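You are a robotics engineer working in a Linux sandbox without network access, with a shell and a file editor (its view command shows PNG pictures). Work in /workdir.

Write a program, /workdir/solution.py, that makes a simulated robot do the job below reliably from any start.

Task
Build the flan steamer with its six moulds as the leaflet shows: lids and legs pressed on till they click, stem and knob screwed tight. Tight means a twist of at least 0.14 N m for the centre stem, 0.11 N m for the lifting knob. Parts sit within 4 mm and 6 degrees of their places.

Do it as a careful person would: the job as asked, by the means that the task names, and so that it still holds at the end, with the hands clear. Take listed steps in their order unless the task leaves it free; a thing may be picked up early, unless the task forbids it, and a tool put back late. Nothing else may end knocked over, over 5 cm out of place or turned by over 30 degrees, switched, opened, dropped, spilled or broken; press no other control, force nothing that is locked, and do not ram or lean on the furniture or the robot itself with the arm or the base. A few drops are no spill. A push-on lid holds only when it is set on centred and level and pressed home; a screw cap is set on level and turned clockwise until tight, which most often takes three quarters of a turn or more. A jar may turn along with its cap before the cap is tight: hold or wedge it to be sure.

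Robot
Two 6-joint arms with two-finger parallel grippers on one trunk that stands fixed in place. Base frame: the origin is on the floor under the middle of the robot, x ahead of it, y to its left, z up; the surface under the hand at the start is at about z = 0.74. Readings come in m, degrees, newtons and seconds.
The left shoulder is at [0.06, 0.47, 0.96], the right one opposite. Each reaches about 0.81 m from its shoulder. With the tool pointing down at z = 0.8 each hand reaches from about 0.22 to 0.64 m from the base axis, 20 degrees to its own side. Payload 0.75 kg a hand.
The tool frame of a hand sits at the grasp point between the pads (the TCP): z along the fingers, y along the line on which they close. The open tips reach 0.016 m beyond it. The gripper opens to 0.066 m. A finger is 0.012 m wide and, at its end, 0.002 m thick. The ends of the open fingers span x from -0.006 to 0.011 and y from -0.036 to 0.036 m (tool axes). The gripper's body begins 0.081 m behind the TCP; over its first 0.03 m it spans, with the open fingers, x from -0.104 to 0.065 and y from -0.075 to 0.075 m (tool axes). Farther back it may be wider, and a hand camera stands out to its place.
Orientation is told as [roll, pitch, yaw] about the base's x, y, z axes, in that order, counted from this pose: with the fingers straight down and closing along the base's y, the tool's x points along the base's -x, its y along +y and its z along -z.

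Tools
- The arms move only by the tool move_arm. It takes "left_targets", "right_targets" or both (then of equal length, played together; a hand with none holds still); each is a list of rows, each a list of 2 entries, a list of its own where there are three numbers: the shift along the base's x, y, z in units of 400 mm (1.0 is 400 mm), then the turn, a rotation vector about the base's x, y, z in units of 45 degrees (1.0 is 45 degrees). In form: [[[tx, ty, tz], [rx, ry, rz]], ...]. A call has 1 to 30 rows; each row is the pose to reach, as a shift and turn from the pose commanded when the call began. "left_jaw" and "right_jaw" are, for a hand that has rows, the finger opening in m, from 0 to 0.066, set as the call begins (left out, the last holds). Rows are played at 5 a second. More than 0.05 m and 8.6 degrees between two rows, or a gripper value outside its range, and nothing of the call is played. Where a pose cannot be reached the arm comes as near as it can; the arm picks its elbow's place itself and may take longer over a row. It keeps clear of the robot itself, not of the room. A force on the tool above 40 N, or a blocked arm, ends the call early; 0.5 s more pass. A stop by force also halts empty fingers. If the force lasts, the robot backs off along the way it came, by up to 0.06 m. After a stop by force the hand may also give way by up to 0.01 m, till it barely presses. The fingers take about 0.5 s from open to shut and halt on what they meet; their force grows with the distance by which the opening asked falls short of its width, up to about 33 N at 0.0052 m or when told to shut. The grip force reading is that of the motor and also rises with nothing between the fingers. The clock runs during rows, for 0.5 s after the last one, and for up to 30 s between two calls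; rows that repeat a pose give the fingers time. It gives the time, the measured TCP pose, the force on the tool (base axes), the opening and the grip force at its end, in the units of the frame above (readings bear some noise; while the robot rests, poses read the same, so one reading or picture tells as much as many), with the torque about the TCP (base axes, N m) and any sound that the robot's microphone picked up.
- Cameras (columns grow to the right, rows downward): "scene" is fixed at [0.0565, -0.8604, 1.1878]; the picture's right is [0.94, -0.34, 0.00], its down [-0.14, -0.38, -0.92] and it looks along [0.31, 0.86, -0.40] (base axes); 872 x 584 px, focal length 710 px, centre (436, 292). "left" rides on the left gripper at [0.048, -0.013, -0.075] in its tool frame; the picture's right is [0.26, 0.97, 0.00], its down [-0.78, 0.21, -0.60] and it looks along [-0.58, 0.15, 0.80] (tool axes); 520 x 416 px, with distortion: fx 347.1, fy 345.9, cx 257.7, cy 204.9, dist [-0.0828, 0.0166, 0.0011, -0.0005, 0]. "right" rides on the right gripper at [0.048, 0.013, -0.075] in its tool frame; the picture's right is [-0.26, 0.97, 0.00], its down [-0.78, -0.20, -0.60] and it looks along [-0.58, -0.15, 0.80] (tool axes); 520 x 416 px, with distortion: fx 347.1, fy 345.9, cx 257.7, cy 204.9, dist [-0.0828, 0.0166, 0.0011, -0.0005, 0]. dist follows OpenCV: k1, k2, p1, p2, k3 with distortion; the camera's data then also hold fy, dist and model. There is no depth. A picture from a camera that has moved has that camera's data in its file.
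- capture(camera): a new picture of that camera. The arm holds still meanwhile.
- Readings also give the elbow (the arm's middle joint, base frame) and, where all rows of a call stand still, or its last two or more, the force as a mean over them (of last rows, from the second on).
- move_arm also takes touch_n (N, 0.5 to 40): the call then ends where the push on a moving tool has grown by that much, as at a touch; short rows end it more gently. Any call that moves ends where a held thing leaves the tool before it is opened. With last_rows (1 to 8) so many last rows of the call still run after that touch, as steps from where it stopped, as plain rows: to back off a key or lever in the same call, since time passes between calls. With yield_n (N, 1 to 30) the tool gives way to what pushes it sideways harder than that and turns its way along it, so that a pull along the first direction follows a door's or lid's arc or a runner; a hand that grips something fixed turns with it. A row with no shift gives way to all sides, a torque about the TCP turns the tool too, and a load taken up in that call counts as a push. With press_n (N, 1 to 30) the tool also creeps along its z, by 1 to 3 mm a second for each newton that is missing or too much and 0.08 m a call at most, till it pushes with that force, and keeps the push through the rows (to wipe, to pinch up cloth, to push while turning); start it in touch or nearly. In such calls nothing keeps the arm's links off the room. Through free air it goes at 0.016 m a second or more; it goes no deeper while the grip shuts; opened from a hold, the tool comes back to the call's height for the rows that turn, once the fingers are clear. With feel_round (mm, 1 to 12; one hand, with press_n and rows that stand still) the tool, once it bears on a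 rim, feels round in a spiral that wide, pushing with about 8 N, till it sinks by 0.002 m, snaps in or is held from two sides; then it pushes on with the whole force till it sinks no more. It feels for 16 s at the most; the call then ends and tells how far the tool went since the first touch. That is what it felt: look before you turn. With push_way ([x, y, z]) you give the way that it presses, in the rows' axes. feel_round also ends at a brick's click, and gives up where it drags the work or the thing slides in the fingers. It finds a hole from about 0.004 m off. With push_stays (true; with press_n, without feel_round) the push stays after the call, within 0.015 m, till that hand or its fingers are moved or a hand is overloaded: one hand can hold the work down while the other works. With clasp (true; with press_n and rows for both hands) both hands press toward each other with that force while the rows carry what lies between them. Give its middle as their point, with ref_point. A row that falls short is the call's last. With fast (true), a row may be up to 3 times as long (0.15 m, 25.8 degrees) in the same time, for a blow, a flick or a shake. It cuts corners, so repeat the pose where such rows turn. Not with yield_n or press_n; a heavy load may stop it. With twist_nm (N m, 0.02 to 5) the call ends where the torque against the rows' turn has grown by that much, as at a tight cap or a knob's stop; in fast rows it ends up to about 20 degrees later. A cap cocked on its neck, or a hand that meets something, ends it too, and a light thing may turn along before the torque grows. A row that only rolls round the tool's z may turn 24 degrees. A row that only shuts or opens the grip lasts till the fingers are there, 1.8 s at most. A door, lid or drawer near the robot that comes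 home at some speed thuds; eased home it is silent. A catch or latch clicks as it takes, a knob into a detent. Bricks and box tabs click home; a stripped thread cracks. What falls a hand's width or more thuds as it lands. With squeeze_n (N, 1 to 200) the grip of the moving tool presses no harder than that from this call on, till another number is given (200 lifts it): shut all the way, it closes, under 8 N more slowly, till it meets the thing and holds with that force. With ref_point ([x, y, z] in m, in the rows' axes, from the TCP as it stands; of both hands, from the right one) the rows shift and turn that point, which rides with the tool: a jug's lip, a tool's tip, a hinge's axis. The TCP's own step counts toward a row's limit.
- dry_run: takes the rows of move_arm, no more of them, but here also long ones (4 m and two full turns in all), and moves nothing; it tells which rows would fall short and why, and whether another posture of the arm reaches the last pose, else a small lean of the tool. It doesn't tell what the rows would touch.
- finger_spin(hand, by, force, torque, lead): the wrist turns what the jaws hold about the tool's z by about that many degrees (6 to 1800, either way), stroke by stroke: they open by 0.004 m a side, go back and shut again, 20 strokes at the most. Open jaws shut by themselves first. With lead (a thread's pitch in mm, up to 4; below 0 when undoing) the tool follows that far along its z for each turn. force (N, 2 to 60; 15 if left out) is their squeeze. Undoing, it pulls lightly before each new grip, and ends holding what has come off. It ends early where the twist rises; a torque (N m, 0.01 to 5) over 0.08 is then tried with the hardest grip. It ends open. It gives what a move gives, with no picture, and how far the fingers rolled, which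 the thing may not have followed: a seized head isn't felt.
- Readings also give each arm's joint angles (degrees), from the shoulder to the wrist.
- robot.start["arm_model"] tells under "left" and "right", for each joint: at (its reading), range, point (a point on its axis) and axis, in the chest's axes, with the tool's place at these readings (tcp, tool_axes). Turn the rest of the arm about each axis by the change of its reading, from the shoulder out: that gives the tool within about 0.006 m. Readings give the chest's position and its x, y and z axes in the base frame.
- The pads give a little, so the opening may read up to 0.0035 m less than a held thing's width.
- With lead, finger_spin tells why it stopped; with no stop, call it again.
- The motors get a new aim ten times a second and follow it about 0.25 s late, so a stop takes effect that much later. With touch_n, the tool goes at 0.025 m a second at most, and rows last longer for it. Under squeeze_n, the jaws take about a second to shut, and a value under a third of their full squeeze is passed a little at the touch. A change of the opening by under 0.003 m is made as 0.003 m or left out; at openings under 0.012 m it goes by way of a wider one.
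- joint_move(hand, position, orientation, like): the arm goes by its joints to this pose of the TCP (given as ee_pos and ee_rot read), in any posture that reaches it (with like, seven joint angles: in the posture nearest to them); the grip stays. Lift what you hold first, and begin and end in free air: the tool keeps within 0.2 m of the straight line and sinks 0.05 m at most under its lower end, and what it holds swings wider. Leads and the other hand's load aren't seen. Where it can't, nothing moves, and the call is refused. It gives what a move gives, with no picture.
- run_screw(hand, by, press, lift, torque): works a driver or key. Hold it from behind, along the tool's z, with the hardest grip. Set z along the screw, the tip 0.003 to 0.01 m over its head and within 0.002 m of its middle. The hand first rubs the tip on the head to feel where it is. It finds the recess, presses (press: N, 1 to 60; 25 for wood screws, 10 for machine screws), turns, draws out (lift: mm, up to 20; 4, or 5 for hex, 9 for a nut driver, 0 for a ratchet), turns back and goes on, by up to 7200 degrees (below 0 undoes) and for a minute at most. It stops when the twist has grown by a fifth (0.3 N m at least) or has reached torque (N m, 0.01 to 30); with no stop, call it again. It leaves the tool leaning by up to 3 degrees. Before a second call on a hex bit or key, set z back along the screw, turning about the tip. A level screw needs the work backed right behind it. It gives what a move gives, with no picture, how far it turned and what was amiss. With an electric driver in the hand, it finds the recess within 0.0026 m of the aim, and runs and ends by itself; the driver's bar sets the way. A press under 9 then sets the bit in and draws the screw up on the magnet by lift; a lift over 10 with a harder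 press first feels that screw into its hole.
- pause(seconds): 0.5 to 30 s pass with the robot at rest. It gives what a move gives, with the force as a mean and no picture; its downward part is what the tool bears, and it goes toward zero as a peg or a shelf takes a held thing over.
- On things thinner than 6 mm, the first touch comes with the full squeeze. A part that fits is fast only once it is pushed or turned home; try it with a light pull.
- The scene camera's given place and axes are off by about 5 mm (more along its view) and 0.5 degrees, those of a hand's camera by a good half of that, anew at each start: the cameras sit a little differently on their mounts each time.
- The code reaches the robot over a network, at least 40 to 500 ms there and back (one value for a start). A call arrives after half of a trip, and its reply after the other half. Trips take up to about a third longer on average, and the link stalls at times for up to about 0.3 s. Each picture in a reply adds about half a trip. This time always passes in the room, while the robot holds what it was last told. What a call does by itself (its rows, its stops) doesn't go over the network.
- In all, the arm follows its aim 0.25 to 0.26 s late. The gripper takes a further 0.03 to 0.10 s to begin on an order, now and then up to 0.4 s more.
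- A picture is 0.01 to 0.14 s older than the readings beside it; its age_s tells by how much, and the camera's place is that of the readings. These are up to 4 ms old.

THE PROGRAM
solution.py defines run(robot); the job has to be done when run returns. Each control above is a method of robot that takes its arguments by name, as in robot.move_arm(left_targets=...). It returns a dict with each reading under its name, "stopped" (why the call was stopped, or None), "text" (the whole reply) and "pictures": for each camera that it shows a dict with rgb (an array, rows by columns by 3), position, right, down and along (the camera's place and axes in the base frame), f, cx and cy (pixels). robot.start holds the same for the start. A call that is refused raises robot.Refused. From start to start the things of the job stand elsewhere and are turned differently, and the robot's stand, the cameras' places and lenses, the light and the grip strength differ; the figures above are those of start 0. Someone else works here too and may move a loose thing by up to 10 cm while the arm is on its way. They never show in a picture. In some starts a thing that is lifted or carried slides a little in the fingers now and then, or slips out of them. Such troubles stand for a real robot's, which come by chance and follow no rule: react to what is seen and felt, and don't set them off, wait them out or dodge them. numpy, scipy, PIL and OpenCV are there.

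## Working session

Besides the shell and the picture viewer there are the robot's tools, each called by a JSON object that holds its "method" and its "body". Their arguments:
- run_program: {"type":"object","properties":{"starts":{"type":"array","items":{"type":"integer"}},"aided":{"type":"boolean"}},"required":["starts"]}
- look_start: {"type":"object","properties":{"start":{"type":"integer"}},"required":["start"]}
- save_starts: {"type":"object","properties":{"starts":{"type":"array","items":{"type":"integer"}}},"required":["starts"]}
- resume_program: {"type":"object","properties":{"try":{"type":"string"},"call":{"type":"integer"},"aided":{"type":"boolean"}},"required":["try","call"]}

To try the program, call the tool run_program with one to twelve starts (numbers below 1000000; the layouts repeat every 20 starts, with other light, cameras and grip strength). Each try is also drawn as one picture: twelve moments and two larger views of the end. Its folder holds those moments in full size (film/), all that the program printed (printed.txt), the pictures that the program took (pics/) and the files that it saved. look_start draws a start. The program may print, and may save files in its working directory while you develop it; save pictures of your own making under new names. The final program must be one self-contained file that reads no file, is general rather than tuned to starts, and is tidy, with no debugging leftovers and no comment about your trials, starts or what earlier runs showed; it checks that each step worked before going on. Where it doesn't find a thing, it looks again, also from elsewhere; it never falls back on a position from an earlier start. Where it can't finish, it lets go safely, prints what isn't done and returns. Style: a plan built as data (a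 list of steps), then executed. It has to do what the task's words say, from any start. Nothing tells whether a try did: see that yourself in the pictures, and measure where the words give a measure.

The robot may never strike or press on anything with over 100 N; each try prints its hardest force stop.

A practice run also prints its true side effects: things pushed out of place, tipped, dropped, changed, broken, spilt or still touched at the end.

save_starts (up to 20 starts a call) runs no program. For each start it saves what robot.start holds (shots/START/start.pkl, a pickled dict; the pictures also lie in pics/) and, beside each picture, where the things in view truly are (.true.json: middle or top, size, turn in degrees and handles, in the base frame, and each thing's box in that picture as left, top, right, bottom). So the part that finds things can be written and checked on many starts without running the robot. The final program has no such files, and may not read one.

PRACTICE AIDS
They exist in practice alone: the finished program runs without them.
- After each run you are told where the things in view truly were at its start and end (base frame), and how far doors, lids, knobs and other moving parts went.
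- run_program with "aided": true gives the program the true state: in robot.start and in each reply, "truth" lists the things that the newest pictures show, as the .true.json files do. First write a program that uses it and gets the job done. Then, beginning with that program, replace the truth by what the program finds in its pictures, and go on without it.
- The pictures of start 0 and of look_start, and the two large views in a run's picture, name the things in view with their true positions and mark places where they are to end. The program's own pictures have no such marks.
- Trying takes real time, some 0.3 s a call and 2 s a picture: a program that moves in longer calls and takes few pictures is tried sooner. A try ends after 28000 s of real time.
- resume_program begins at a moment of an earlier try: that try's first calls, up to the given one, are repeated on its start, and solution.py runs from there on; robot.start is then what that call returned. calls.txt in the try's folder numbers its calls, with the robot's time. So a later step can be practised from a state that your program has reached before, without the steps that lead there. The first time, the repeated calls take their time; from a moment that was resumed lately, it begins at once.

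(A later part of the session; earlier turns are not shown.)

```bash
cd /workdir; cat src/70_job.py
```

```text
# ---------------------------------------------------------------- the work

# Poses of the left hand, mirrored for the right, that look over the table from above everything on it:
# x, y, z, yaw and lean.
SURVEY = [(0.30, 0.15, 0.98, 30, 0), (0.42, 0.22, 0.97, 75, 0), (0.40, 0.10, 0.96, 0, 0), (0.36, 0.12, 0.98, -70, 0),
          (0.28, 0.25, 1.0, 0, -10), (0.47, 0.36, 1.0, 0, 0), (0.46, 0.32, 1.0, -125, 0), (0.28, 0.45, 1.0, 0, -10)]
REST = SURVEY[-1]
SEEN = 0.55  # share of a part's outline that must lie on edges of the picture
SLIDE = np.array([3 * MM, 0.3 * MM, 4 * MM, 0.3 * DEG, 6 * DEG, 0])  # how far a part may move between the pads
NUDGES = MM * np.array([(0, 0, 0), (0, 0, 0), (1.8, 0, 0), (-1.8, 0, 0), (0, 1.5, 0), (0, -1.5, 0)])
TOUCH = 6  # the least push, in N as read, that is more than the joints' friction
WRIST_FRICTION = 0.06
ATTEMPTS = 12


def stirring(pose, top, bottom, radius):
    """Poses that lower the fingertips from top to bottom over a pose while the wrist swings them in circles."""
    steps = np.arange(26) if radius else np.array([0, 3, 22, 25])
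    heights = np.interp(steps, (0, 3, 22, 25), (top + 1.5, top - 1.2, top - 2.7, bottom)) * MM
    swings = np.interp(steps, (0, 2, 6, 10, 18, 22), (0, 0.5, 0.5, 1, 1, 0)) * radius * MM / HAND
    wrist = frame(apply(pose, (0, 0, -HAND)))
    return [wrist @ frame(height * UP, rot_exp(swing * rot_z(step * 45 * DEG)[:, 0])) @ inverse(wrist) @ pose
            for step, height, swing in zip(steps, heights, swings)]


def likely_slides(view, part):
    """The moves of a held part between the pads, far down and round, that best match a view."""
    tool, held, hold, found = part.parent.pose(), part.relative(), HOLDS[part.kind], []
    steps = MM * np.array([(x, 0, z) for x in np.arange(-6, 6.1, 1.2) for z in np.arange(-3, 3, 1.2)])
    for sunk in np.arange(0, part.shape.height - (hold.height - hold.depth) * MM, 6 * MM):
        for angle in np.arange(-21, 22, 3) * DEG:
            move = PADS @ frame(rotation=rot_y(angle)) @ inverse(PADS) @ frame(-sunk * held[:3, 2])
            pose = tool @ move @ held
            points, tangents, weights = outline(view, part, pixels=5.0, pose=pose)
            if weights.sum() > 15:
                points = apply(pose, points) + (steps @ tool[:3, :3].T)[:, None]
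                uv, normals = view.project_edges(points, tangents @ pose[:3, :3].T)
                scores = view.agreement(uv, normals, 3.0) @ balanced(weights, normals[0])
                found.append((scores.max(), shifted(move, steps[scores.argmax()])))
    return [move for _, move in sorted(found, key=lambda entry: -entry[0])[:4]]


def hand_pose(arm, x, y, z, yaw, lean):
    return frame((x, -SIDE[arm.hand] * y, z), tool_axes(SIDE[arm.hand] * yaw * DEG, lean * DEG))


class Slot:
    """A place for a part, on another part or on the table."""

    def __init__(self, carrier, local):
        self.carrier, self.local = carrier, local

    def pose(self):
        return self.carrier.pose() @ self.local if self.carrier else self.local

    def place(self):
        return self.pose()[:3, 3]


class Builder:
    def __init__(self, robot):
        self.belief = Belief()
        self.arms = [Arm(robot, self.belief, hand) for hand in ("right", "left")]
        self.room = Room(self.belief)
        self.in_work = None
        self.attempt = 0

    # -------- moving about

    def nearer_arm(self, point):
        return min(self.arms, key=lambda arm: arm.distance(point))

    def use(self, arm):
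        """Lets this arm work, with the other one out of the way."""
        if arm is not self.arm:
            self.travel(hand_pose(self.arm, *REST))
            self.arm = arm

    def travel(self, goal, opening=None):
        """Takes the hand to a pose, and sets its opening where that is safe."""
        arm = self.arm
        if opening is not None and opening < arm.width - 3 * MM:
            arm.set_jaw(opening, 1)
        arm.follow(Planner(self.room, arm, arm.load).route(goal, arm.width), rest=2)
        if opening is not None and opening > arm.width + 3 * MM:
            arm.set_jaw(opening, 1)

    def rise(self, by):
        arm = self.arm
        arm.go(Planner(self.room, arm).within_reach(shifted(arm.pose(), by * UP)), 0.01, free=False)

    # -------- seeing

    def sight(self, view, parts, sigmas, about=None, need=SEEN, tries=16):
        """Fits parts to a view, allowing that the first, which carries the others, has moved by sigmas.
        Gives the share of their outline that matched, or None if they are not in view."""
        known = self.belief.snapshot()
        parts[0].loosen(sigmas, about)
        share = fit(view, parts, self.room.parts, need, tries)
        if share is None or share < need:
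            self.belief.restore(known)
        return share

    def sight_steamer(self, view, without=None):
        """Follows the steamer, which slides on the table when it is touched."""
        parts = [part for part in self.room.steamer() if part is not without]
        for across, turn, tries in ((2, 1.5, 16), (7, 7, 80), (20, 25, 300)):
            share = self.sight(view, parts, spread(across, 0.3, 0.05, turn), tries=tries)
            if share is None or share >= SEEN:
                return share is not None
        return False

    def find_steamer(self):
        """Looks from high up for the steamer. It is a trouble if someone has moved it far."""
        arm, base, parts = self.arm, self.room.base, self.room.steamer()
        was = base.relative()
        self.rise(0.08)
        for pose in Planner(self.room, arm).viewpoints(base.place() + 0.05 * UP, 0.34)[:3]:
            self.travel(pose)
            view = arm.look()
            if self.sight_steamer(view):
                return
            for shift in [np.zeros(3)] + [rot_z(turn) @ (0.07, 0, 0) for turn in TURNS[::3]]:
                base.put(None, shifted(was, shift), np.zeros(6))
                if (self.sight(view, parts, spread(20, 1.5, 0.2, 25), need=0.65, tries=200) or 0) >= 0.65:
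                    raise Trouble("the steamer is not where it was")
            base.put(None, was, spread(1, 1, 0.1, 1))
        raise Trouble("the steamer was not found whole")

    def sight_load(self, view):
        """Follows the held part, which may have slid between the pads or been twisted in them."""
        part, pads = self.arm.load, self.arm.pose() @ PADS
        known, held = self.belief.snapshot(), part.local
        best = self.sight(view, [part], spread(0.1, 0.1, 0.1, 0.05), need=0.5) or 0
        guesses = [(np.eye(4), SLIDE, pads, 0.5, 150), (np.eye(4), part.doubt(2.5, 4, 4, 8), None, 0.63, 150)]
        if best < 0.5:
            guesses += [(move, spread(1, 1.5, 2, 0), pads, 0.55, 40) for move in likely_slides(view, part)]
        for move, sigmas, about, least, tries in guesses:
            if best < 0.57:
                fitted, need = (self.belief.snapshot(), part.local), max(least, best + 0.12)
                self.belief.restore(known)
                part.local = move @ held
                if (share := self.sight(view, [part], sigmas, about, need, tries) or 0) >= need:
                    best = share
                else:
                    self.belief.restore(fitted[0])
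                    part.local = fitted[1]

    def sight_loose(self, view, target):
        """Checks that a part and its neighbours are where they were."""
        for part in sorted(self.room.parts, key=lambda part: norm(part.place() - target.place())):
            tops, ways = apply(part.pose(), part.shape.discs[:, :3]), np.vstack([np.eye(3)[:2], -np.eye(3)[:2]])
            rim = (tops[:, None] + part.shape.discs[:, None, 3:] * ways).reshape(-1, 3)
            neighbour = (not part.rides_on(self.room.base) and norm(part.place() - target.place()) < 0.16
                         and view.shows(rim).mean() > 0.8)
            if part is target or neighbour:
                need = 0.4 if part.lies() else 0.5
                share = self.sight(view, [part], part.doubt(3, 0.3, 0.05, 4), need=need, tries=24)
                if (share or 0) < need if part is target else share is not None and share < 0.33:
                    self.room.forget(part)
                    raise Trouble(f"a {part.kind} is not where it was")

    @contextlib.contextmanager
    def looking_back(self):
        """Work on earlier views sets the arms' readings back; this restores the present ones."""
        try:
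            yield self.room
        finally:
            for arm in self.arms:
                arm.tool.read(arm.reading)

    def search(self, kind, spots):
        """Looks closely at one spot after the other, from several sides, till a lost part of the kind is found."""
        missing = len(self.room.lost)
        for spot in spots:
            tallest = max(part.shape.height for part in self.room.lost)
            spot = np.array([*spot[:2], TRAY_Z + 0.01 + 0.2 * tallest])
            self.use(self.nearer_arm(spot))
            poses, views = Planner(self.room, self.arm).viewpoints(spot, 0.25 + 0.5 * tallest)[:3], []
            for pose in poses:
                self.travel(pose, OPEN)
                views.append(self.arm.look())
                with self.looking_back() as room:
                    room.locate(kind, views, around(spot, 0.15))
                    if kind in FLANKS and kind in room.last_seen and len(views) == max(2, len(poses)):
                        room.locate(kind, views, around(spot, 0.12), fallen=True)
                if len(self.room.lost) < missing:
                    return

    def table_spots(self, first):
        """Spots that together cover the table, nearest to a point first."""
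        table = MAP[self.room.in_table > 0]
        low, high = table.min(0), table.max(0)
        return sorted((np.array([x, y, TRAY_Z]) for x in np.linspace(low[0] + 0.07, high[0], 3)
                       for y in np.linspace(low[1], high[1], 6)), key=lambda spot: norm(spot - first))

    def survey(self, step):
        """Looks over the table with both hands and finds everything on it."""
        views, higher = [], 0.012 * (self.attempt % 4) * UP
        for arm in self.arms:
            arm.take_aim()
            for yaw in (0, 30, -30):
                arm.go(hand_pose(arm, *REST[:3], yaw, REST[4]), 0.04, rest=2)
                if arm.find_camera():
                    break
        for arm in self.arms:
            for place in SURVEY:
                arm.go(shifted(hand_pose(arm, *place), higher), 0.04, rest=2)
                views.append(arm.look())
        with self.looking_back() as room:
            if room.base in room.lost:
                room.read_table(views)
                room.calibrate(views)
            room.read_table(views)
            hints = {kind: room.locate(kind, views, room.in_table > -0.2) for kind in COUNTS}
        for part in list(room.lost):
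            self.search(part.kind, hints[part.kind])
        room.pins = [part.place() for part in room.loose("leg") + room.loose("stem")]

    # -------- handling a part

    def close_on(self, hold):
        self.arm.set_jaw(0)
        if abs(self.arm.width - hold.width * MM) > 3.5 * MM:
            raise Trouble("the fingers did not close on the part")

    def take(self, part, grip):
        arm, hold = self.arm, HOLDS[part.kind]
        self.in_work = part
        self.travel(shifted(part.pose() @ grip, HOVER * UP), hold.opening * MM)
        self.sight_loose(arm.look(), part)
        arm.go(part.pose() @ grip, 0.012, rest=2)
        if (self.sight(arm.look(), [part], part.doubt(0.7, 0.2, 0.05, 1), need=0.45) or 0) < 0.3:
            raise Trouble(f"a {part.kind} is not between the fingers")
        arm.settle(part.pose() @ grip, np.zeros(3), 1.0 * MM)
        self.close_on(hold)
        held = inverse(arm.pose()) @ part.pose()
        held[1, 3] -= apply(held, hold.height * MM * UP)[1]
        part.put(arm.tool, held, part.doubt(0.6, 0.5, 0.4, 1))
        if part.lies():
            part.loosen(SLIDE, arm.pose() @ PADS)
        arm.load = part
        self.slide_nearer(part)
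        self.rise(0.025)

    def slide_nearer(self, part):
        """Slides a gripped part toward the arm, as far as there is room, while it is too heavy to lift out there."""
        arm, room = self.arm, self.room
        free = room.free_for(part, 5 * MM) & (room.in_table > 0.03)
        level = shifted(arm.pose(), -8 * MM * UP)
        while arm.burden(arm.tool.q, part)[1] > HEAVY and (allowed := free & around(part.place(), 0.025)).any():
            step = (room.best_spot(allowed, arm.distance(MAP))[:3, 3] - part.place()) * (1, 1, 0)
            if arm.distance(part.place() + step) > arm.distance(part.place()) - 6 * MM:
                break
            level = shifted(level, step)
            arm.go(level, 2.5 * MM, free=False)

    def let_go(self, carrier, local, sigmas):
        arm, part = self.arm, self.arm.load
        arm.bear_down(0)
        arm.load = None
        arm.set_jaw(HOLDS[part.kind].opening * MM)
        part.put(carrier, local, sigmas)

    def turn_for(self, place):
        return Planner(self.room, self.arm, self.arm.load, lenient=True).best_turn(place)

    def set_down(self, spot):
        """Puts the held part on a free spot."""
        arm, part, turn = self.arm, self.arm.load, self.turn_for(spot)
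        self.travel(shifted(spot @ turn @ inverse(part.relative()), 0.025 * UP))
        self.sight_load(arm.look())
        arm.go(shifted(spot @ turn @ inverse(part.relative()), -3 * MM * UP), 0.005, rest=2, free=False)
        self.let_go(None, frame((*part.place()[:2], spot[2, 3]), (spot @ turn)[:3, :3]), part.doubt(1, 0.3, 0.1, 1))
        self.rise(0.035)
        self.sight_loose(arm.look(), part)

    def handy_spot(self, arm, part):
        """A free spot for a part, well within an arm's reach."""
        room, radius = self.room, part.shape.radius
        allowed = room.free_for(part, 0.025) & (room.in_table > radius) & ~around(room.base.place(), 0.13 + radius)
        return room.best_spot(allowed, np.abs(arm.distance(MAP) - 0.42) + 0.2 * norm(MAP - part.place())
                              - 2 * np.minimum(room.gaps(part) - radius, 0.06)
                              - 2 * np.minimum(room.flat(), part.shape.height / 2))

    def put_aside(self):
        """Sets the held part down on a handy spot, upright or lying as it is held."""
        part = self.arm.load
        rest = lying(part.kind, bearing(part.pose()[:, 2])) if part.lies() else np.eye(4)
        self.set_down(self.handy_spot(self.arm, part) @ rest)

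    def choices(self, kind):
        """Loose parts of a kind with an arm to take them, best first: the nearer arm, then the part last handled,
        then the side that has more of them, then the nearest."""
        if not self.room.loose(kind):
            self.search(kind, self.table_spots(self.room.last_seen.get(kind, self.room.base.place())))
        parts = self.room.loose(kind)
< truncated lines 301-343 >
...choices[0][0])
        for pairs, goals, lenient in ((choices, slots, False), (choices, slots, True), (neighbours, [], True)):
            for part, arm in pairs:
                planner = Planner(self.room, arm, part, lenient)
                for place in self.places_for(part, planner, goals):
                    if (grip := planner.best_grip(part, part.pose(), place.pose())) is not None:
                        return arm, part, grip, place
        raise Trouble(f"there is no way to take a {kind} to its place")

    def fetch(self, kind, slots):
        """Takes up a part of the kind with a grip that suits one of the slots, which it gives."""
        for _ in range(3 + COUNTS[kind]):
            arm, part, grip, place = self.next_move(kind, slots)
            self.use(arm)
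            self.take(part, grip)
            if place in slots:
                return place
            self.set_down(place.pose())
        raise Trouble(f"no {kind} can be taken to its place")

    def insert(self, slot):
        """Brings the held part into its place, by sight, and feels and sees that it went in."""
        arm, part = self.arm, self.arm.load
        hold, planner = HOLDS[part.kind], Planner(self.room, arm, part, lenient=True)

        def goal(height, nudge=np.zeros(3)):
            pose = shifted(slot.pose(), height * MM * UP) @ inverse(part.relative())
            return shifted(pose, rot_z(bearing(pose[:3, 0])) @ nudge)

        def look():
            view = arm.look()
            self.sight_load(view)
            return self.sight_steamer(view)

        def approach():
            outward = rot_z(bearing(slot.place() - self.room.base.place())) @ (hold.swerve * MM, 0, 0)
            self.travel(planner.within_reach(shifted(goal(hold.entries[0] + 22), outward)))
            arm.take_aim()
            return look()

        def hover(entry):
            if planner.strain(goal(entry + 4)) == np.inf:
                raise Trouble(f"the {part.kind} has turned too far in the fingers")
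            arm.go(goal(entry + 4), 0.008, free=False)
            return look()

        def height():
            return ((part.place() - slot.place())[2] + tilt(part.pose()) * part.shape.radius) / MM

        if not approach() and not hover(hold.entries[0]):
            self.find_steamer()
            approach()
        for entry in hold.entries:
            depth = max(entry - 6, hold.rest - 1.5)
            inside = (entry + max(depth, hold.rest)) / 2
            for nudge in NUDGES:
                hover(entry)
                tip = part.relative()[:3, 3]
                arm.settle(goal(entry + 3, nudge), tip, 0.7 * MM, entry == hold.entries[0])
                arm.sink(stirring(goal(0, nudge), entry, depth, hold.stir), tip)
                if height() > inside and arm.push < TOUCH and not arm.clicks:
                    arm.sink(stirring(goal(-min(height() - depth, 5), nudge), entry, depth, hold.stir), tip)
                look()
                if arm.clicks or height() < inside and norm((part.place() - slot.place())[:2]) < 3.5 * MM:
                    break
            else:
                raise Trouble(f"the {part.kind} does not go in")
        if depth > hold.rest:
            arm.go(goal(hold.rest - 1.5), 0.003, rest=2, free=False)

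    def press(self, most):
        """Pushes down harder and harder till there is a click, and keeps the hand from drifting aside."""
        arm, start, pull = self.arm, self.arm.reading, np.zeros(3)
        for force in range(6, 48, 3):
            drift = (arm.reading - start)[:3, 3]
            pull = pull - 0.4 * drift * (1, 1, 0)
            enough = arm.clicks or arm.push > most or drift[2] < -10 * MM
            if enough or not arm.bear_down(force, 2, shifted(start, pull)):
                break
        arm.bear_down(0, 4)

    def press_pin(self, leg):
        """Pushes a leg with the fingertips on its shoulder, as it would slide through a grip on its side."""
        arm, hold = self.arm, HOLDS["pin"]
        axes = inverse(leg.pose())[:3, :3] @ arm.pose()[:3, :3]
        turn = bearing(axes[:, 1]) - np.pi / 2
        grip = grip_pose(hold, turn, np.arcsin(axes[:, 2] @ rot_z(turn)[:, 0]))
        arm.go(leg.pose() @ grip, 0.008)
        self.sight_steamer(arm.look())
        arm.settle(leg.pose() @ grip, np.zeros(3), 0.8 * MM)
        self.close_on(hold)
        self.press(hold.press)
        arm.set_jaw(hold.opening * MM)
        if not arm.clicks:
            raise Trouble("the leg did not click")

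    def check_seated(self, part, local):
        """Looks whether a part that was let go sits in its place."""
        view = self.arm.look()
        self.sight_steamer(view, part)
        for sigmas in (np.zeros(6), part.doubt(4, 4, 6, 4)):
            if (self.sight(view, [part], sigmas, need=0.5, tries=60) or 0) >= 0.5:
                off = inverse(local) @ part.relative()
                if norm(off[:2, 3]) < 2.5 * MM and abs(off[2, 3]) < 2.5 * MM and tilt(off) < 4 * DEG:
                    return
                break
        raise Trouble(f"the {part.kind} does not sit in its place")

    # -------- the kinds of step

    def set_up(self, step):
        """Stands the base where both arms can work on it."""
        room = self.room
        right, left = (arm.distance(MAP) for arm in self.arms)
        allowed = ((room.in_table > 0.05) & (room.in_tray < -0.087) & (room.gaps(room.base) > 0.09)
                   & (MAP[..., 0] > STAND_EDGE[0] + 0.135))
        too_far = np.maximum(np.minimum(left, right) - 0.55, 0)
        spot = room.best_spot(allowed, np.maximum(right + 0.03, left) + 3 * too_far)
        if not self.arm.load:
            self.fetch("base", [Slot(None, spot)])
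        self.set_down(spot)
        self.in_work = None

    def open_slots(self, step):
        """The step's empty places, as long as there are parts for them."""
        room, steamer = self.room, self.room.steamer()
        if not any(part.kind == step.kind and part not in steamer for part in room.parts + room.lost):
            return []
        slots = [Slot(carrier, frame(np.multiply(place, MM))) for carrier in steamer if carrier.kind == step.carrier
                 for place in step.places]
        return [slot for slot in slots if not any(
            part.parent is slot.carrier and norm(part.place() - slot.place()) < 0.012 for part in steamer)]

    def put_on(self, step):
        """Fills the step's places; a part that is to click is pressed home."""
        hold = HOLDS[step.kind]
        while slots := self.open_slots(step):
            slot = slots[0] if self.arm.load else self.fetch(step.kind, slots)
            arm, part = self.arm, self.arm.load
            slot = Slot(slot.carrier, slot.local @ self.turn_for(slot.pose()))
            arm.clicks = 0
            try:
                self.insert(slot)
                if step.click:
                    self.press(hold.press)
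            except Trouble:
                if not (step.click and arm.clicks):
                    raise
            if step.click and not arm.clicks and part.kind != "leg":
                raise Trouble(f"the {part.kind} did not click")
            local = slot.local if step.click else shifted(slot.local, hold.rest * MM * UP)
            self.let_go(slot.carrier, local, part.doubt(0.6, 0.7, 0.4, 1))
            if step.click and not arm.clicks:
                self.press_pin(part)
            self.rise(0.035)
            if not step.click:
                self.check_seated(part, local)
            self.in_work = None

    def creep(self, need):
        """Turns on in small steps; tells whether the twist rose well over what is needed."""
        arm, twists_felt = self.arm, [0, 0]
        arm.bear_down(9)
        while arm.tool.q[5] < 167 * DEG and len(twists_felt) < 48 and max(twists_felt) < 2 * need:
            arm.roll(2 * DEG, 2 * DEG, 2)
            twists_felt.append(arm.twist - WRIST_FRICTION)
        return max(twists_felt) >= 2 * need or len(twists_felt) >= 48 and sorted(twists_felt)[-3] > 1.4 * need

    def tighten(self, step):
        """Screws a part down, stroke by stroke, bearing on it so that the steamer does not turn along."""
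        part, hold = next(part for part in self.room.steamer() if part.kind == step.kind), HOLDS[step.kind]

        def upright(arm):
            """The grip from straight above that leaves the wrist the longest stroke."""
            stand = frame(part.place(), rot_z(bearing(part.pose()[:, 0])))
            poses = [stand @ grip_pose(hold, turn, 0, 0) for turn in TURNS[::3]]
            return min(poses, key=lambda pose: abs(arm.tool.reading_for(pose)[5] + 140 * DEG))

        self.use(max(self.arms, key=lambda arm: min(arm.tool.reading_for(upright(arm))[2], 40 * DEG)))
        arm = self.arm
        self.travel(Planner(self.room, arm).within_reach(shifted(upright(arm), 0.04 * UP)), hold.opening * MM)
        for stroke in range(12):
            view = arm.look()
            if not self.sight_steamer(view, part) and stroke == 0:
                self.find_steamer()
                raise Trouble("the steamer was not seen under the hand")
            self.sight(view, [part], part.doubt(0.4, 0.7, 0.3, 6), need=0.5)
            arm.roll(arm.tool.reading_for(upright(arm))[5] - arm.tool.q[5] + 1e-6, 20 * DEG)
            arm.settle(upright(arm), np.zeros(3), 0.7 * MM)
            self.close_on(hold)
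            arm.bear_down(9)
            start = arm.tool.q[5]
            tight = not arm.roll(160 * DEG - start, 11 * DEG, twist_nm=0.1) and self.creep(step.twist)
            if tight and part.relative()[2, 3] > (step.places[0][2] + 0.75 * hold.rest) * MM:
                print(f"The {part.kind} jams above its place and is turned back.")
                arm.roll(-160 * DEG - arm.tool.q[5], 11 * DEG)
                tight = False
            part.local = part.local @ frame(rotation=rot_z(start - arm.tool.q[5]))
            part.put(part.parent, part.relative(), part.doubt(0.4, 0.8, 0.3, 3))
            arm.bear_down(0)
            arm.set_jaw(hold.opening * MM)
            if tight:
                self.rise(0.04)
                return
        raise Trouble(f"the {part.kind} does not get tight")

    def inspect(self, step=None):
        """Looks from several sides whether the moulds on the shelf, which nothing holds down, are still there."""
        room, shares = self.room, {}
        shelf = next(part for part in room.parts + room.lost if part.kind == "shelf")
        tops = [next((lid for lid in room.parts if lid.parent is mould), mould)
                for mould in room.parts if mould.parent is shelf]
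        for pose in Planner(room, self.arm).viewpoints(room.base.place() + 0.09 * UP, 0.3)[:3] if tops else ():
            self.travel(pose, OPEN)
            view = self.arm.look()
            self.sight_steamer(view)
            for top in tops if (self.sight(view, [shelf], np.zeros(6), need=1) or 0) > 0.3 else ():
                if (share := self.sight(view, [top], np.zeros(6), need=1)) is not None:
                    shares[top] = max(share, shares.get(top, 0))
        if len(shares) < len(tops):
            raise Trouble("the moulds on the shelf were not seen")
        if fallen := [top for top in tops if shares[top] < 0.4]:
            for top in fallen:
                room.forget_mould(top)
            raise Setback("a mould is no longer on the shelf")

    # -------- when something goes wrong

    def recover(self):
        """Frees the hand, so that the part in work is taken anew, and finds what has just been lost.
        If the trouble lasts, it checks what has been built."""
        arm, part = self.arm, self.in_work
        if arm.has_dropped():
            self.room.forget(part)
            arm.load = None
        elif part and isinstance(part.parent, Part):
            part.put(None, part.pose(), part.doubt(2, 1, 1, 2))
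        if not arm.load:
            arm.set_jaw(arm.width + 0.016)
        self.rise(0.03)
        if arm.load and part.kind != "base" and (part.kind != "stem" or self.attempt % 2):
            self.put_aside()
        for part in list(self.room.lost):
            if part.kind in self.room.last_seen and not arm.load:
                self.search(part.kind, [self.room.last_seen[part.kind]])
        if self.attempt % 3 == 1 and not arm.load:
            self.inspect()

    def carry_out(self, step):
        for self.attempt in range(ATTEMPTS):
            try:
                return getattr(self, step.action)(step)
            except Trouble as trouble:
                print(f"{step.action} {step.kind}: {trouble}")
            for _ in range(2):
                with contextlib.suppress(Trouble):
                    self.recover()
                    break
        raise DeadEnd(f"{ATTEMPTS} attempts failed")

    def stand_back(self):
        """Sets down whatever is held and takes the hand clear."""
        with contextlib.suppress(Trouble):
            if self.arm.load:
                self.put_aside()
        with contextlib.suppress(Trouble):
            self.travel(hand_pose(self.arm, *REST))


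# ---------------------------------------------------------------- the job, as the leaflet shows it

class Step(NamedTuple):
    action: str  # the method of Builder that does it
    kind: str
    carrier: str = None  # the kind of part that it goes on
    places: list = ()  # its places on each such part, in mm
    click: bool = False
    twist: float = 0.0  # in N m


LOWER_TIER = [
    Step("survey", "parts"),
    Step("set_up", "base"),
    Step("put_on", "mould", "base", [seat + 13.6 * UP for seat in SEATS]),
    Step("put_on", "lid", "mould", [36 * UP], click=True),
    Step("put_on", "leg", "base", [peg + 13 * UP for peg in PEGS], click=True),
    Step("put_on", "shelf", "base", [81 * UP]),
    Step("put_on", "stem", "base", [14.4 * UP]),
    Step("tighten", "stem", "base", [14.4 * UP], twist=0.14),
]
UPPER_TIER = [
    Step("put_on", "mould", "shelf", [seat + 3.6 * UP for seat in SEATS]),
    Step("put_on", "lid", "mould", [36 * UP], click=True),
    Step("put_on", "knob", "stem", [147 * UP]),
    Step("tighten", "knob", "stem", [147 * UP], twist=0.11),
    Step("inspect", "steamer"),
]
PLAN = LOWER_TIER + UPPER_TIER
REPAIR = [UPPER_TIER[0]._replace(kind="pot")] + UPPER_TIER  # after a mould has fallen off the shelf


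def run(robot):
    builder, to_do, repairs = Builder(robot), list(PLAN), 0
    try:
        while to_do:
            try:
                builder.carry_out(to_do[0])
                to_do.pop(0)
            except Setback as setback:
                print(f"{to_do[0].action} {to_do[0].kind}: {setback}")
                to_do, repairs = list(REPAIR), repairs + 1
                if repairs > 3:
                    raise
        print("The steamer is built.")
    except Exception as reason:
        print(f"Stopped: {reason}. Not done:", ", ".join(f"{step.action} {step.kind}" for step in to_do))
    finally:
        builder.stand_back()
```

```bash
cd /workdir; cat src/60_planning.py src/50_room.py
```

```text
# ---------------------------------------------------------------- grips and ways

class Hold(NamedTuple):
    """How a kind of part is held and put in its place. Lengths are in mm."""
    height: float  # middle of the pads' contact on the part's axis
    depth: float  # how far the fingertips reach past it
    lowest: float  # the fingertips stay above this height of the part
    width: float  # opening when it is held
    opening: float  # opening to take it and to let it go
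    entries: tuple = (0,)  # heights over its place at which it must find its way in
    rest: float = 0  # height over its place at which it lies before it is pressed or screwed
    stir: float = 1  # radius of the circles in which it feels for its way in
    grip_turns: int = 24  # turns in which it can be taken
    place_turns: int = 24  # turns in which it fits its place
    easy_lean: float = 15  # lean of the hand, in degrees, that does it little harm
    press: float = 37  # the most that it is pushed with to make it click, in N as read
    weight: float = 0.06  # as the joints feel it, in kg
    swerve: float = 0  # how far outside its place it comes down, to pass the knob


HOLDS = {
    "base": Hold(21, 5.5, 15.5, 5, 22, place_turns=3, easy_lean=25, weight=0.6),
    "mould": Hold(38, 12, 10, 51, 66, (6.5,), stir=0, easy_lean=30, weight=0.12),
    "lid": Hold(16.5, 4.5, 12, 16, 34, (6,), 1.5, stir=2.5, weight=0.02),
    "pot": Hold(40, 10, 10, 60, 66, (6.5,), stir=0, easy_lean=30, weight=0.14, swerve=12),
    "leg": Hold(60, 10, 40, 12.5, 28, (9,), 1.3, press=18),
    "pin": Hold(74.5, 3.5, 69, 4.5, 28),
    "shelf": Hold(16, 8, 7.5, 21.6, 36, (9,), place_turns=3, weight=0.6),
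    "stem": Hold(124, 12, 100, 22.8, 40, (90.5, 12.5), 3.4, easy_lean=10, weight=0.13),
    "knob": Hold(19, 7, 9, 38.5, 54, (11,), 6, stir=2.5, grip_turns=8),
}
TURNS = np.arange(24) * 15 * DEG
LEANS = (0, 4, 8, 12, 16, 20, 25, 30, 36, 42, 48, 54, 60)
STAND_EDGE = (0.165, 0.845)  # x and z of the upper front edge of the robot's own stand
HOVER = 0.045
LEAST_BEND = 33 * DEG


def grip_pose(hold, turn, lean, off_axis=PAD_MIDDLE):
    """The tool's pose in the frame of the part that it holds."""
    axes = tool_axes(turn, lean)
    height = max(hold.height, hold.lowest + hold.depth * np.cos(lean) + 6 * abs(np.sin(lean)))
    return frame(height * MM * UP - axes @ (off_axis, 0, TIP - hold.depth * MM), axes)


def grip_leans(part, place):
    """The leans of the hand against a part's axis that are worth trying, each with its cost.
    A lying part is stood up only with the camera toward its top, from where the whole of it can be seen."""
    if not part.lies():
        easy = HOLDS[part.kind].easy_lean
        return [(sign * a * DEG, factor * (a / easy) ** 2) for a in LEANS for sign, factor in ((1, 1), (-1, 1.5))]
    if tilt(place) < DEG:
        return [(-a * DEG, ((a - 60) / 30) ** 2) for a in (60, 54, 66, 48, 75, 42)]
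    return [(sign * a * DEG, ((a - 90) / 45) ** 2) for a in (90, 75, 105, 60, 120) for sign in (-1, 1)]


def hand_points(opening):
    """Points on the fingers, the gripper's body and the camera, in the tool frame."""
    points = [(48 + x, y, -62) for x in (-12, 12) for y in (-25, -10, 10, 25)]
    for z in (17, 11, 4, -4, -14, -24, -35, -47, -60, -72):
        back, front, thick = (np.interp(-z, (-17, 16, 35, 60), sizes)
                              for sizes in ((-2.5, -13, -20, -22), (10, 16, 23, 26), (3, 15, 32, 42)))
        points += [(x, side * (opening / MM / 2 + y), z) for x in np.linspace(back, front, 3)
                   for y in np.linspace(0, thick, 3) for side in (1, -1)]
    points += [(x, y, z) for i, x in enumerate(np.linspace(-104, 65, 12))
               for j, y in enumerate(np.linspace(-75, 75, 11))
               for z in ((-81, -111, -160) if i in (0, 11) or j in (0, 10) else (-81,))]
    return MM * np.array(points)


def part_points(part):
    """Points on a held part, in the tool frame."""
    ring = np.array([rot_z(a)[:, 0] for a in TURNS[::3]])
    discs = part.shape.discs
    return apply(part.relative(), (discs[:, None, :3] + discs[:, None, 3:] * ring).reshape(-1, 3))


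def column_gap(points, columns, most):
    """The least distance from the points to the columns, up to most."""
    reach = columns[:, 3:] + most
    columns = columns[(columns[:, :3] + reach > points.min(0)).all(1)
                      & (columns[:, :2] - reach < points.max(0)[:2]).all(1)]
    points = points[points[:, 2] < columns[:, 2].max(initial=0) + most]
    beside = np.hypot(points[:, :1] - columns[:, 0], points[:, 1:2] - columns[:, 1]) - columns[:, 3]
    above = points[:, 2:] - columns[:, 2]
    return np.where((beside > 0) & (above > 0), np.hypot(beside, above), np.maximum(beside, above)).min(initial=most)


class Planner:
    """Judges poses and ways of one arm, as the room is now, leaving one part out of account.
    A lenient one accepts a straighter arm and narrower gaps."""

    def __init__(self, room, arm, without=None, lenient=False):
        self.arm = arm
        self.least_bend, self.least_gap = (LEAST_BEND - 9 * DEG, 0.5 * MM) if lenient else (LEAST_BEND, 3 * MM)
        self.most_stoop = 69.5 if lenient else 68
        self.leaflet, self.leaflet_half = inverse(room.leaflet[0]), room.leaflet[1] + 0.01
        rims = MAP[::3, ::3][np.abs(room.in_tray[::3, ::3]) < 3.5 * MM]
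        self.columns = np.vstack([room.columns(without), np.c_[rims[:, :2], np.tile((0.752, 0.004), (len(rims), 1))],
                                  *((*pin[:2], 0.755, 0.003) for pin in room.pins), (*arm.shoulder[:2], 1.0, 0.08)])

    def clearance(self, pose, points, most=0.03):
        _, _, joints = forward(self.arm.shoulder, joints_for(self.arm.shoulder, pose))
        forearm = np.linspace(joints[2], joints[3], 8)[3:] - 0.045 * UP
        points = np.vstack([apply(pose, points), forearm])
        ahead, aside, up = apply(self.leaflet, points).T
        to_leaflet = np.max([0.42 * up - 0.91 * ahead, np.abs(aside) - self.leaflet_half, up - 0.28], 0).min()
        to_stand = (points[:, ::2] - STAND_EDGE).max(1).min()
        return min(column_gap(points, self.columns, most), to_leaflet, to_stand, points[:, 2].min() - TRAY_Z + 5 * MM)

    def strain(self, pose):
        """How awkward a pose is for the arm; infinite if it cannot work there."""
        q = self.arm.tool.reading_for(pose) / DEG
        if not (q[1] < self.most_stoop and self.least_bend / DEG < q[2] < 155
                and abs(q[3]) < 75 and 10 < q[4] < 118 and abs(q[5]) < 160):
            return np.inf
        return 0.15 * (q[5] / 90) ** 2 + 0.3 * (q[3] / 45) ** 2 + (max(0, 45 - q[2]) / 14) ** 2

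    def cost(self, pose, points, rise):
        """Strain at the pose and above it, plus a cost for coming near to things."""
        strain = max(self.strain(pose), self.strain(shifted(pose, rise * UP)))
        gap = self.clearance(pose, points, 0.014) if strain < np.inf else 0
        return strain + 3 * (1 - gap / 0.014) ** 2 if gap > self.least_gap else np.inf

    def place_costs(self, kind, place, grip):
        """The cost of putting a part on its place in each of TURNS."""
        hold = HOLDS[kind]
        points, rise = hand_points(hold.opening * MM), (hold.entries[0] + 12) * MM
        return np.array([self.cost(place @ frame(rotation=rot_z(turn)) @ grip, points, rise) for turn in TURNS])

    def best_grip(self, part, pose, place):
        """The best grip that takes the part from a pose to a place, or None."""
        hold = HOLDS[part.kind]
        hold = hold._replace(depth=hold.width / 5) if part.lies() else hold
        points, best = hand_points(hold.opening * MM), (np.inf, None)
        for lean, least in grip_leans(part, place):
            if least > best[0]:
                continue
            there = self.place_costs(part.kind, place, grip_pose(hold, 0, lean))
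            there = least + np.tile(there.reshape(hold.place_turns, -1).min(0), hold.place_turns)
            for k in range(0, 24, 24 // hold.grip_turns):
                grip = grip_pose(hold, TURNS[k], lean)
                slant = abs((pose @ grip)[2, 1])
                if there[k] < best[0] and slant * hold.opening < 0.6 * hold.width:
                    cost = there[k] + 30 * slant ** 2 + self.cost(pose @ grip, points, HOVER)
                    best = (cost, grip) if cost < best[0] else best
        return best[1]

    def best_turn(self, place):
        """The turn on its place that suits the held part best."""
        part = self.arm.load
        every = 24 // HOLDS[part.kind].place_turns
        costs = self.place_costs(part.kind, place, inverse(part.relative()))[::every]
        if costs.min() == np.inf:
            raise Trouble(f"the {part.kind} cannot be put there as it is held")
        return frame(rotation=rot_z(TURNS[::every][costs.argmin()]))

    def within_reach(self, pose):
        """The pose with the fingers swung outward as far as the arm needs to get there."""
        axis = -rot_z(bearing(pose[:3, 3] - self.arm.shoulder))[:, 1]
        for lean in np.arange(0, 60, 2) * DEG:
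            leaned = frame(pose[:3, 3], rot_exp(axis * lean) @ pose[:3, :3])
            if self.arm.tool.reading_for(leaned)[2] > LEAST_BEND - 2 * DEG:
                return leaned
        raise Trouble("a place is out of reach")

    def route(self, goal, opening):
        """Poses up from here, across as low as is safe, and down to the goal."""
        arm, here = self.arm, self.arm.pose()
        points = np.vstack([hand_points(opening)] + ([part_points(arm.load)] if arm.load else []))
        for level in np.arange(0.80, 1.03, 0.0125):
            ends = [self.within_reach(shifted(pose, max(0, level - apply(pose, points)[:, 2].min()) * UP))
                    for pose in (here, goal)]
            a, b = (joints_for(arm.shoulder, end) for end in ends)
            rows = 2 + int(max(np.abs(b - a).max() / (7 * DEG), norm((ends[1] - ends[0])[:3, 3]) / 0.03))
            across = [forward(arm.shoulder, q)[0] for q in np.linspace(a, b, rows)]
            if all(self.clearance(pose, points) > 0.018 for pose in across):
                return line(here, ends[0], 0.03) + across + line(ends[1], goal, 0.025)
        raise Trouble("there is no free way")

    def viewpoints(self, point, distance):
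        """Free poses from which the hand's camera sees a point, from different sides, best first."""
        arm, points, found = self.arm, hand_points(OPEN), []
        camera = arm.camera.local
        for turn, lean in itertools.product(TURNS, (-15 * DEG, 0, 20 * DEG)):
            axes = tool_axes(turn, lean)
            pose = frame(point - axes @ (camera[:3, 3] + distance * camera[:3, 2]), axes)
            if self.strain(pose) < np.inf and pose[2, 3] > 0.83 and self.clearance(pose, points) > 0.02:
                found.append((self.strain(pose) + lean, turn, pose))
        chosen = []
        for _, turn, pose in sorted(found, key=lambda entry: entry[0]):
            if all(abs(wrap(turn - other)) > 55 * DEG for other, _ in chosen):
                chosen.append((turn, pose))
        return [pose for _, pose in chosen]


# ---------------------------------------------------------------- the room

COUNTS = {"base": 1, "shelf": 1, "lid": 6, "mould": 6, "stem": 1, "knob": 1, "leg": 3, "pot": 0}


def around(point, radius):
    return norm((MAP - point)[..., :2]) < radius


def lying(kind, yaw, behind=None):
    """The pose of a part that lies with its top toward yaw and its foot behind the origin, or else centred on it."""
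    radius, slope = FLANKS[kind]
    foot = rot_z(yaw) @ (-(behind or SHAPES[kind].height / 2), 0, radius * np.cos(slope))
    return frame(foot, rot_z(yaw) @ rot_y(90 * DEG - slope))


class Room:
    """What has been found: the parts, the trays and the leaflet."""

    def __init__(self, belief):
        self.belief = belief
        self.lost = [Part(belief, kind, np.eye(4), np.zeros(6)) for kind, n in COUNTS.items() for _ in range(n)]
        self.base = self.lost[0]
        self.parts = []
        self.pins = []  # where the rods stood on their tray
        self.last_seen = {}
        self.in_tray = self.in_table = -np.ones(MAP.shape[:2], np.float32)
        self.leaflet = frame((0.6, 0, TABLE_Z)), 0.3

    def steamer(self):
        """The base, then all that has been put on it."""
        return [self.base] + [part for part in self.parts if part.rides_on(self.base) and part is not self.base]

    def loose(self, kind):
        return [part for part in self.parts if part.kind == kind and part.parent is None]

    def forget(self, part):
        self.last_seen[part.kind] = part.place()
        part.put(None, part.pose(), np.zeros(6))
        self.parts.remove(part)
        self.lost.insert(0, part)

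    def forget_mould(self, top):
        """Forgets a mould, given itself or the lid on it; with the lid it is a pot from now on."""
        if top.kind == "lid":
            self.parts.remove(top)
            top = top.parent
            top.kind, top.shape = "pot", SHAPES["pot"]
        self.forget(top)

    def read_table(self, views):
        """Finds the blue trays, the table between them, and the foot of the white leaflet."""
        red, _, blue = cv2.split(table_picture(views) + 1)
        blueness = (blue - red) / (blue + red)
        low, high = np.percentile(blueness[(MAP[..., 0] < 0.6) & (red > 40)], (30, 93))
        trays = [rectangle(points) for points in patches(blueness > 0.3 * low + 0.7 * high, 0.025)[:2]]
        if len(trays) < 2:
            raise Trouble("the two trays were not found")
        self.in_tray = depth_inside(trays)
        self.in_table = depth_inside([cv2.convexHull(np.vstack(trays))])
        table = MAP[self.in_table > 0]
        wood = np.median(blueness[(self.in_table > 0) & (self.in_tray < 0)])
        behind = (self.in_table < 0) & (MAP[..., 0] > table[:, 0].mean())
        self.leaflet = frame((table[:, 0].max() + 0.06, table[:, 1].mean(), TABLE_Z)), 0.3
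        for points in patches(behind & (blueness > wood / 2) & (red > 70), 0.01)[:1]:
            ends = MAP[tuple(cv2.approxPolyDP(cv2.convexHull(points), 5, True)[:, 0, ::-1].T)]
            left, right = max(zip(ends, np.roll(ends, 1, 0)), key=lambda pair: pair[0][1] - pair[1][1])
            self.leaflet = frame((left + right) / 2, rot_z(bearing(left - right) - np.pi / 2)), norm(left - right) / 2

    def floor(self, point):
        """The height of what a thing stands on there, and how sure that is in mm."""
        depth = on_map(self.in_tray, point)
        return (TRAY_Z if depth > 0 else TABLE_Z), (0.3 if abs(depth) > 0.012 else 2.0)

    def columns(self, without=None):
        """The parts as upright columns: x, y, top, radius."""
        found = [np.zeros((0, 4))]
        for part in self.parts:
            if part is not without:
                pose, radii = part.pose(), part.shape.discs[:, 3]
                tops = apply(pose, part.shape.discs[:, :3]) + np.outer(radii * np.sin(tilt(pose)), UP)
                found.append(np.c_[tops, radii])
        return np.vstack(found)

    def gaps(self, without=None):
        """For each place of the map, how far it is to the nearest part."""
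        free = np.ones(MAP.shape[:2], np.uint8)
        for x, y, _, radius in (self.columns(without) - (*MAP[0, 0], 0)) / GRID:
            cv2.circle(free, (round(y), round(x)), round(radius), 0, -1)
        return GRID * cv2.distanceTransform(free, cv2.DIST_L2, 5)

    def flat(self):
        """For each place of the map, how far it is to a tray's rim or pin."""
        return np.min([np.abs(self.in_tray)] + [norm((MAP - pin)[..., :2]) for pin in self.pins], 0)

    def free_for(self, part, margin):
        """The places of the map where a part would stand level and this clear of other things."""
        return (self.gaps(part) > part.shape.radius + margin) & (self.flat() > part.shape.radius + 0.012)

    def best_spot(self, allowed, cost):
        """The pose on the table or a tray at the allowed place of least cost."""
        if not allowed.any():
            raise Trouble("there is no free place on the table")
        point = MAP[allowed][cost[allowed].argmin()]
        return frame((*point[:2], self.floor(point)[0]))

    def candidates(self, kind, views, area, count):
        if kind in ("base", "shelf"):
            wider = cv2.dilate(area.astype(np.uint8), np.ones((55, 55), np.uint8)) > 0
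            scores, turns = spider_map(score_map(views, SEAT, wider))
        else:
            scores, turns = score_map(views, SHAPES[kind], area), np.zeros(area.shape)
        return [frame((*MAP[index][:2], self.floor(MAP[index])[0]), rot_z(turns[index] + more * DEG))
                for score, index in peaks(scores * area, count, 0.015) if score > 0.1
                for more in ((0, 15, 30) if kind == "knob" else (0,))]

    def fallen_candidates(self, kind, views, area, count):
        """Likely poses of a part that leans or lies. A tray's rim has the outline of a lying rod, but is not pale."""
        rests = [frame(7 * MM * UP, rot_z(yaw) @ rot_y(angle)) for angle in np.arange(9, 85, 9.3) * DEG
                 for yaw in np.linspace(0, 2 * np.pi, int(40 * np.sin(angle)), endpoint=False) if kind in RODS]
        rests += [lying(kind, yaw * DEG, SHAPES[kind].radius) for yaw in range(0, 360, 6)]
        found = [(score, shifted(rest, (*MAP[index][:2], self.floor(MAP[index])[0])))
                 for rest in rests for score, index in peaks(score_map(views, SHAPES[kind], area, rest), 1, 0)]
        found.sort(key=lambda entry: -entry[0])
        return [pose for _, pose in found[:40]
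                if kind not in RODS or tilt(pose) < 60 * DEG or shine(views, SHAPES[kind], pose) > 0.55][:count]

    def try_at(self, part, pose, views, across=20, tries=80):
        """Fits the part near a pose to the views; gives how well they bear it out."""
        part.put(None, pose, np.zeros(6))
        along, tip = (self.floor(pose[:3, 3])[1], 0.1) if tilt(pose) < DEG else (1, 1) if part.lies() else (3, 4)
        part.loosen(part.doubt(across, along, tip, 5))
        shares = [fit(view.recalled(), [part], self.parts, 0.5, tries) for view in views]
        shares = [share for share in shares if share is not None]
        return sum(shares) / (len(shares) + 0.15)

    def calibrate(self, views):
        """Finds the base between the trays in the view that shows it best, and learns from the other
        views of it how far the arms are from their readings."""
        between = (self.in_tray < -0.02) & (self.in_table > -0.04)
        known, trials = self.belief.snapshot(), []
        for view in views:
            for pose in self.candidates("base", [view], between, 2):
                share = self.try_at(self.base, pose, [view])
                trials.append((share * (on_map(self.in_tray, self.base.place()) < 0), pose, view))
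                self.belief.restore(known)
            if any(share > 0.8 for share, _, _ in trials):
                break
        for _, pose, first in sorted(trials, key=lambda trial: -trial[0])[:4]:
            self.try_at(self.base, pose, [first])
            matched = [first]
            for view in views * 2:
                if view not in matched and (fit(view.recalled(), [self.base], need=0.6, tries=60) or 0) >= 0.6:
                    matched.append(view)
            if all(sum(view.camera is other.camera for view in matched) >= 2 for other in views):
                self.parts.append(self.lost.pop(0))
                return
            self.belief.restore(known)
        raise Trouble("the base was not found")

    def locate(self, kind, views, area, fallen=False):
        """Looks in the views for the lost parts of a kind. Gives the likeliest places that it turned down."""
        lost = [part for part in self.lost if part.kind == kind]
        room, core = min(SHAPES[kind].radius, 0.03) - 5 * MM, SHAPES[kind].radius * UP
        candidates = self.fallen_candidates if fallen else self.candidates
        across, tries, least = (5, 100, 0.42 if kind in RODS else 0.5) if fallen else (3, 12, 0.52)
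        poses = candidates(kind, views, area & (self.gaps() > room), 2 * len(lost) + 4) if lost else []
        tried = [(1.0, pose) for pose in poses]
        for need in (0.68, least):
            waiting, tried = sorted(tried, key=lambda entry: -entry[0]), []
            for share, pose in waiting:
                if not lost or on_map(self.gaps(), apply(pose, core)) < room:
                    continue
                known = self.belief.snapshot()
                share = self.try_at(lost[0], pose, views, across, tries) if share > need else share
                if share > need and on_map(self.gaps(), apply(lost[0].pose(), core)) > room:
                    self.lost.remove(lost[0])
                    self.parts.append(lost.pop(0))
                else:
                    self.belief.restore(known)
                    tried.append((share, pose))
        return [pose[:3, 3] for _, pose in tried[:3]]
```

```bash
cd /workdir; sed -n 295,350p src/70_job.py; cat dev.py | head -70; cat u4.py; for f in 20_shapes 50_room 60_planning 70_job 90_dev; do echo == $f; diff old/v66/$f.py src/$f.py | wc -l; done; diff old/v66/20_shapes.py src/20_shapes.py
```

```text
    def choices(self, kind):
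        """Loose parts of a kind with an arm to take them, best first: the nearer arm, then the part last handled,
        then the side that has more of them, then the nearest."""
        if not self.room.loose(kind):
            self.search(kind, self.table_spots(self.room.last_seen.get(kind, self.room.base.place())))
        parts = self.room.loose(kind)
        if not parts:
            raise DeadEnd(f"no {kind} was found")
        nearer = {part: self.nearer_arm(part.place()) for part in parts}

        def rank(choice):
            part, arm = choice
            return (arm is not nearer[part], part is not self.in_work, -list(nearer.values()).count(arm),
                    arm.distance(part.place()))

        return sorted(itertools.product(parts, self.arms), key=rank)

    def places_for(self, part, planner, slots):
        """Where an arm may take a part, best first: the slots, else a handier spot. It begins with the slot on its
        own side if the other arm has such parts too, else with the farthest.
        A lying part is first stood up, or else laid down so that it can be."""
        arm = planner.arm
        if part.lies():
            spot = self.handy_spot(arm, part)
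            yield Slot(None, spot)
            for turn in (50, -50, 20, -20, 80, -80, 110, -110, 0):
                laid = spot @ lying(part.kind, bearing(arm.shoulder - spot[:3, 3]) + turn * DEG)
                if planner.best_grip(part, laid, spot) is not None:
                    yield Slot(None, laid)
        else:
            shared = any(self.nearer_arm(other.place()) is not arm for other in self.room.loose(part.kind))
            yield from sorted(slots, key=lambda slot: SIDE[arm.hand] * slot.place()[1] if shared
                              else -arm.distance(slot.place()))
            with contextlib.suppress(Trouble):
                if part.kind != "stem" and norm((spot := self.handy_spot(arm, part))[:3, 3] - part.place()) > 0.03:
                    yield Slot(None, spot)

    def in_the_way(self, part):
        """Loose parts close to where the fingers take a part, nearest first, each with an arm to take it."""
        grasp = apply(part.pose(), HOLDS[part.kind].height * MM * UP)
        gaps = {other: norm((other.place() - grasp)[:2]) - other.shape.radius
                for kind in ("mould", "lid", "leg", "knob") for other in self.room.loose(kind) if other is not part}
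        return [(other, self.nearer_arm(other.place())) for other in sorted(gaps, key=gaps.get) if gaps[other] < 0.05]

    def next_move(self, kind, slots):
        """An arm, a part, a grip, and the place that the grip suits.
        If no part of the kind can be taken, the move clears away what hems one in."""
        choices = self.choices(kind)
        neighbours = self.in_the_way(choices[0][0])
        for pairs, goals, lenient in ((choices, slots, False), (choices, slots, True), (neighbours, [], True)):
            for part, arm in pairs:
                planner = Planner(self.room, arm, part, lenient)
                for place in self.places_for(part, planner, goals):
                    if (grip := planner.best_grip(part, part.pose(), place.pose())) is not None:
                        return arm, part, grip, place
        raise Trouble(f"there is no way to take a {kind} to its place")
import glob,pickle,sys,time,json,os
for f in sorted(glob.glob('/workdir/src/*.py')): exec(compile(open(f).read(),f,'exec'))
from mont import mont
def load(run):
    d=pickle.load(open(run+'/rec.pkl','rb'));start,log=d[:2];first=d[2] if len(d)>2 else 0
    files=sorted((f for f in glob.glob(run+'/pics/*.png') if not os.path.basename(f).startswith('000')),key=lambda f:int(os.path.basename(f).split('_')[0]))
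    pics=[p for n,kw,r in log for p in r['pictures'].values()]
    for i,p in enumerate(pics): p['file']=files[i] if len(files)==len(pics) else None
    return start,[None]*first+log
def unpack(r):
    return {**r,'pictures':{c:{**p,'rgb':cv2.imread(p['file'])[...,::-1].copy() if p['file'] else cv2.imdecode(p['rgb'],1)} for c,p in r['pictures'].items()}}
def truth(s):
    T={};K={'steamer base':'base','pudding mould':'mould','mould lid':'lid','steamer shelf':'shelf','shelf leg':'leg'}
    for f in glob.glob('/workdir/shots/%d/pics/*.true.json'%(s%20)):
        for t in json.load(open(f))['things']: T[tuple(t['centre'])]=(K.get(t['name'],t['name']),np.array(t['centre']),t['yaw'])
    T=list(T.values());l=max([t[1] for t in T if t[0]=='leg'],key=lambda p:p[0])
    return T+[('leg',l+(-.07,0,0),0),('stem',l+(-.12,-.045,0),0),('knob',l+(-.141,.017,0),0)]
class Replay:
    """Gives the recorded replies in order."""
    class Refused(Exception): pass
    def __init__(s,run,n=0): s.start,s.log=load(run);s.i=n
    def __getattr__(s,name):
        def call(**kw):
            if s.i>=len(s.log) or s.log[s.i][0]!=name: raise KeyboardInterrupt('replay parts at %d'%s.i)
            s.i+=1;return unpack(s.log[s.i-1][2])
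        return call
def state(run,n):
    Dev.saving=False;Dev.robot=Recorder(Replay(run,n));return load_state('%s/state%d.pkl'%(run,n),Dev.robot)
from dev import *
run,n=sys.argv[1],int(sys.argv[2])
b=state(run,n);Dev.robot=None;room=b.room
step=PLAN[2];slots=b.open_slots(step)
rng=np.random.default_rng(1)
for part in room.loose('mould'):
    home=part.pose();row=[]
    for yaw in range(0,360,45):
        p=home[:3,3]+(*rng.normal(0,.012,2),0)
        part.put(None,frame(p)@lying('mould',yaw*DEG),np.zeros(6))
        res='-'
        for lenient in (False,True):
            for arm in b.arms[::-1]:
                if res!='-' or arm.distance(p)>.8: continue
                pl=Planner(room,arm,part,lenient)
                try:
                    for place in b.places_for(part,pl,slots):
                        if pl.best_grip(part,part.pose(),place.pose()) is not None:
                            res='U' if tilt(place.pose())<.1 else 'L';res=res.lower() if lenient else res;break
                except Trouble: res='T'
        row.append(res)
    part.put(None,home,np.zeros(6));print(mm(home[:2,3]),' '.join(row),flush=True)
== 20_shapes
7
== 50_room
13
== 60_planning
4
== 70_job
81
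== 90_dev
13
105a106,107
>     "pot": Shape([(0, 0, [(0, 0, 0), (20, 0, 0), (21.7, 3, 0.4), (27, 36, 0), (30.5, 36, 0.8), (30.5, 44, 1),
>                           (8.5, 46, 0.5), (9, 56.5, 0.6), (7.5, 58, 0), (0, 58, 0)])]),  # a mould with its lid on
114c116
< FLANKS = {"stem": (11.8 * MM, 0), "leg": (7 * MM, 0), "mould": (21.2 * MM, 9.5 * DEG)}
---
> FLANKS = {"stem": (11.8 * MM, 0), "leg": (7 * MM, 0), "mould": (21.2 * MM, 9.5 * DEG), "pot": (21 * MM, 14 * DEG)}
```

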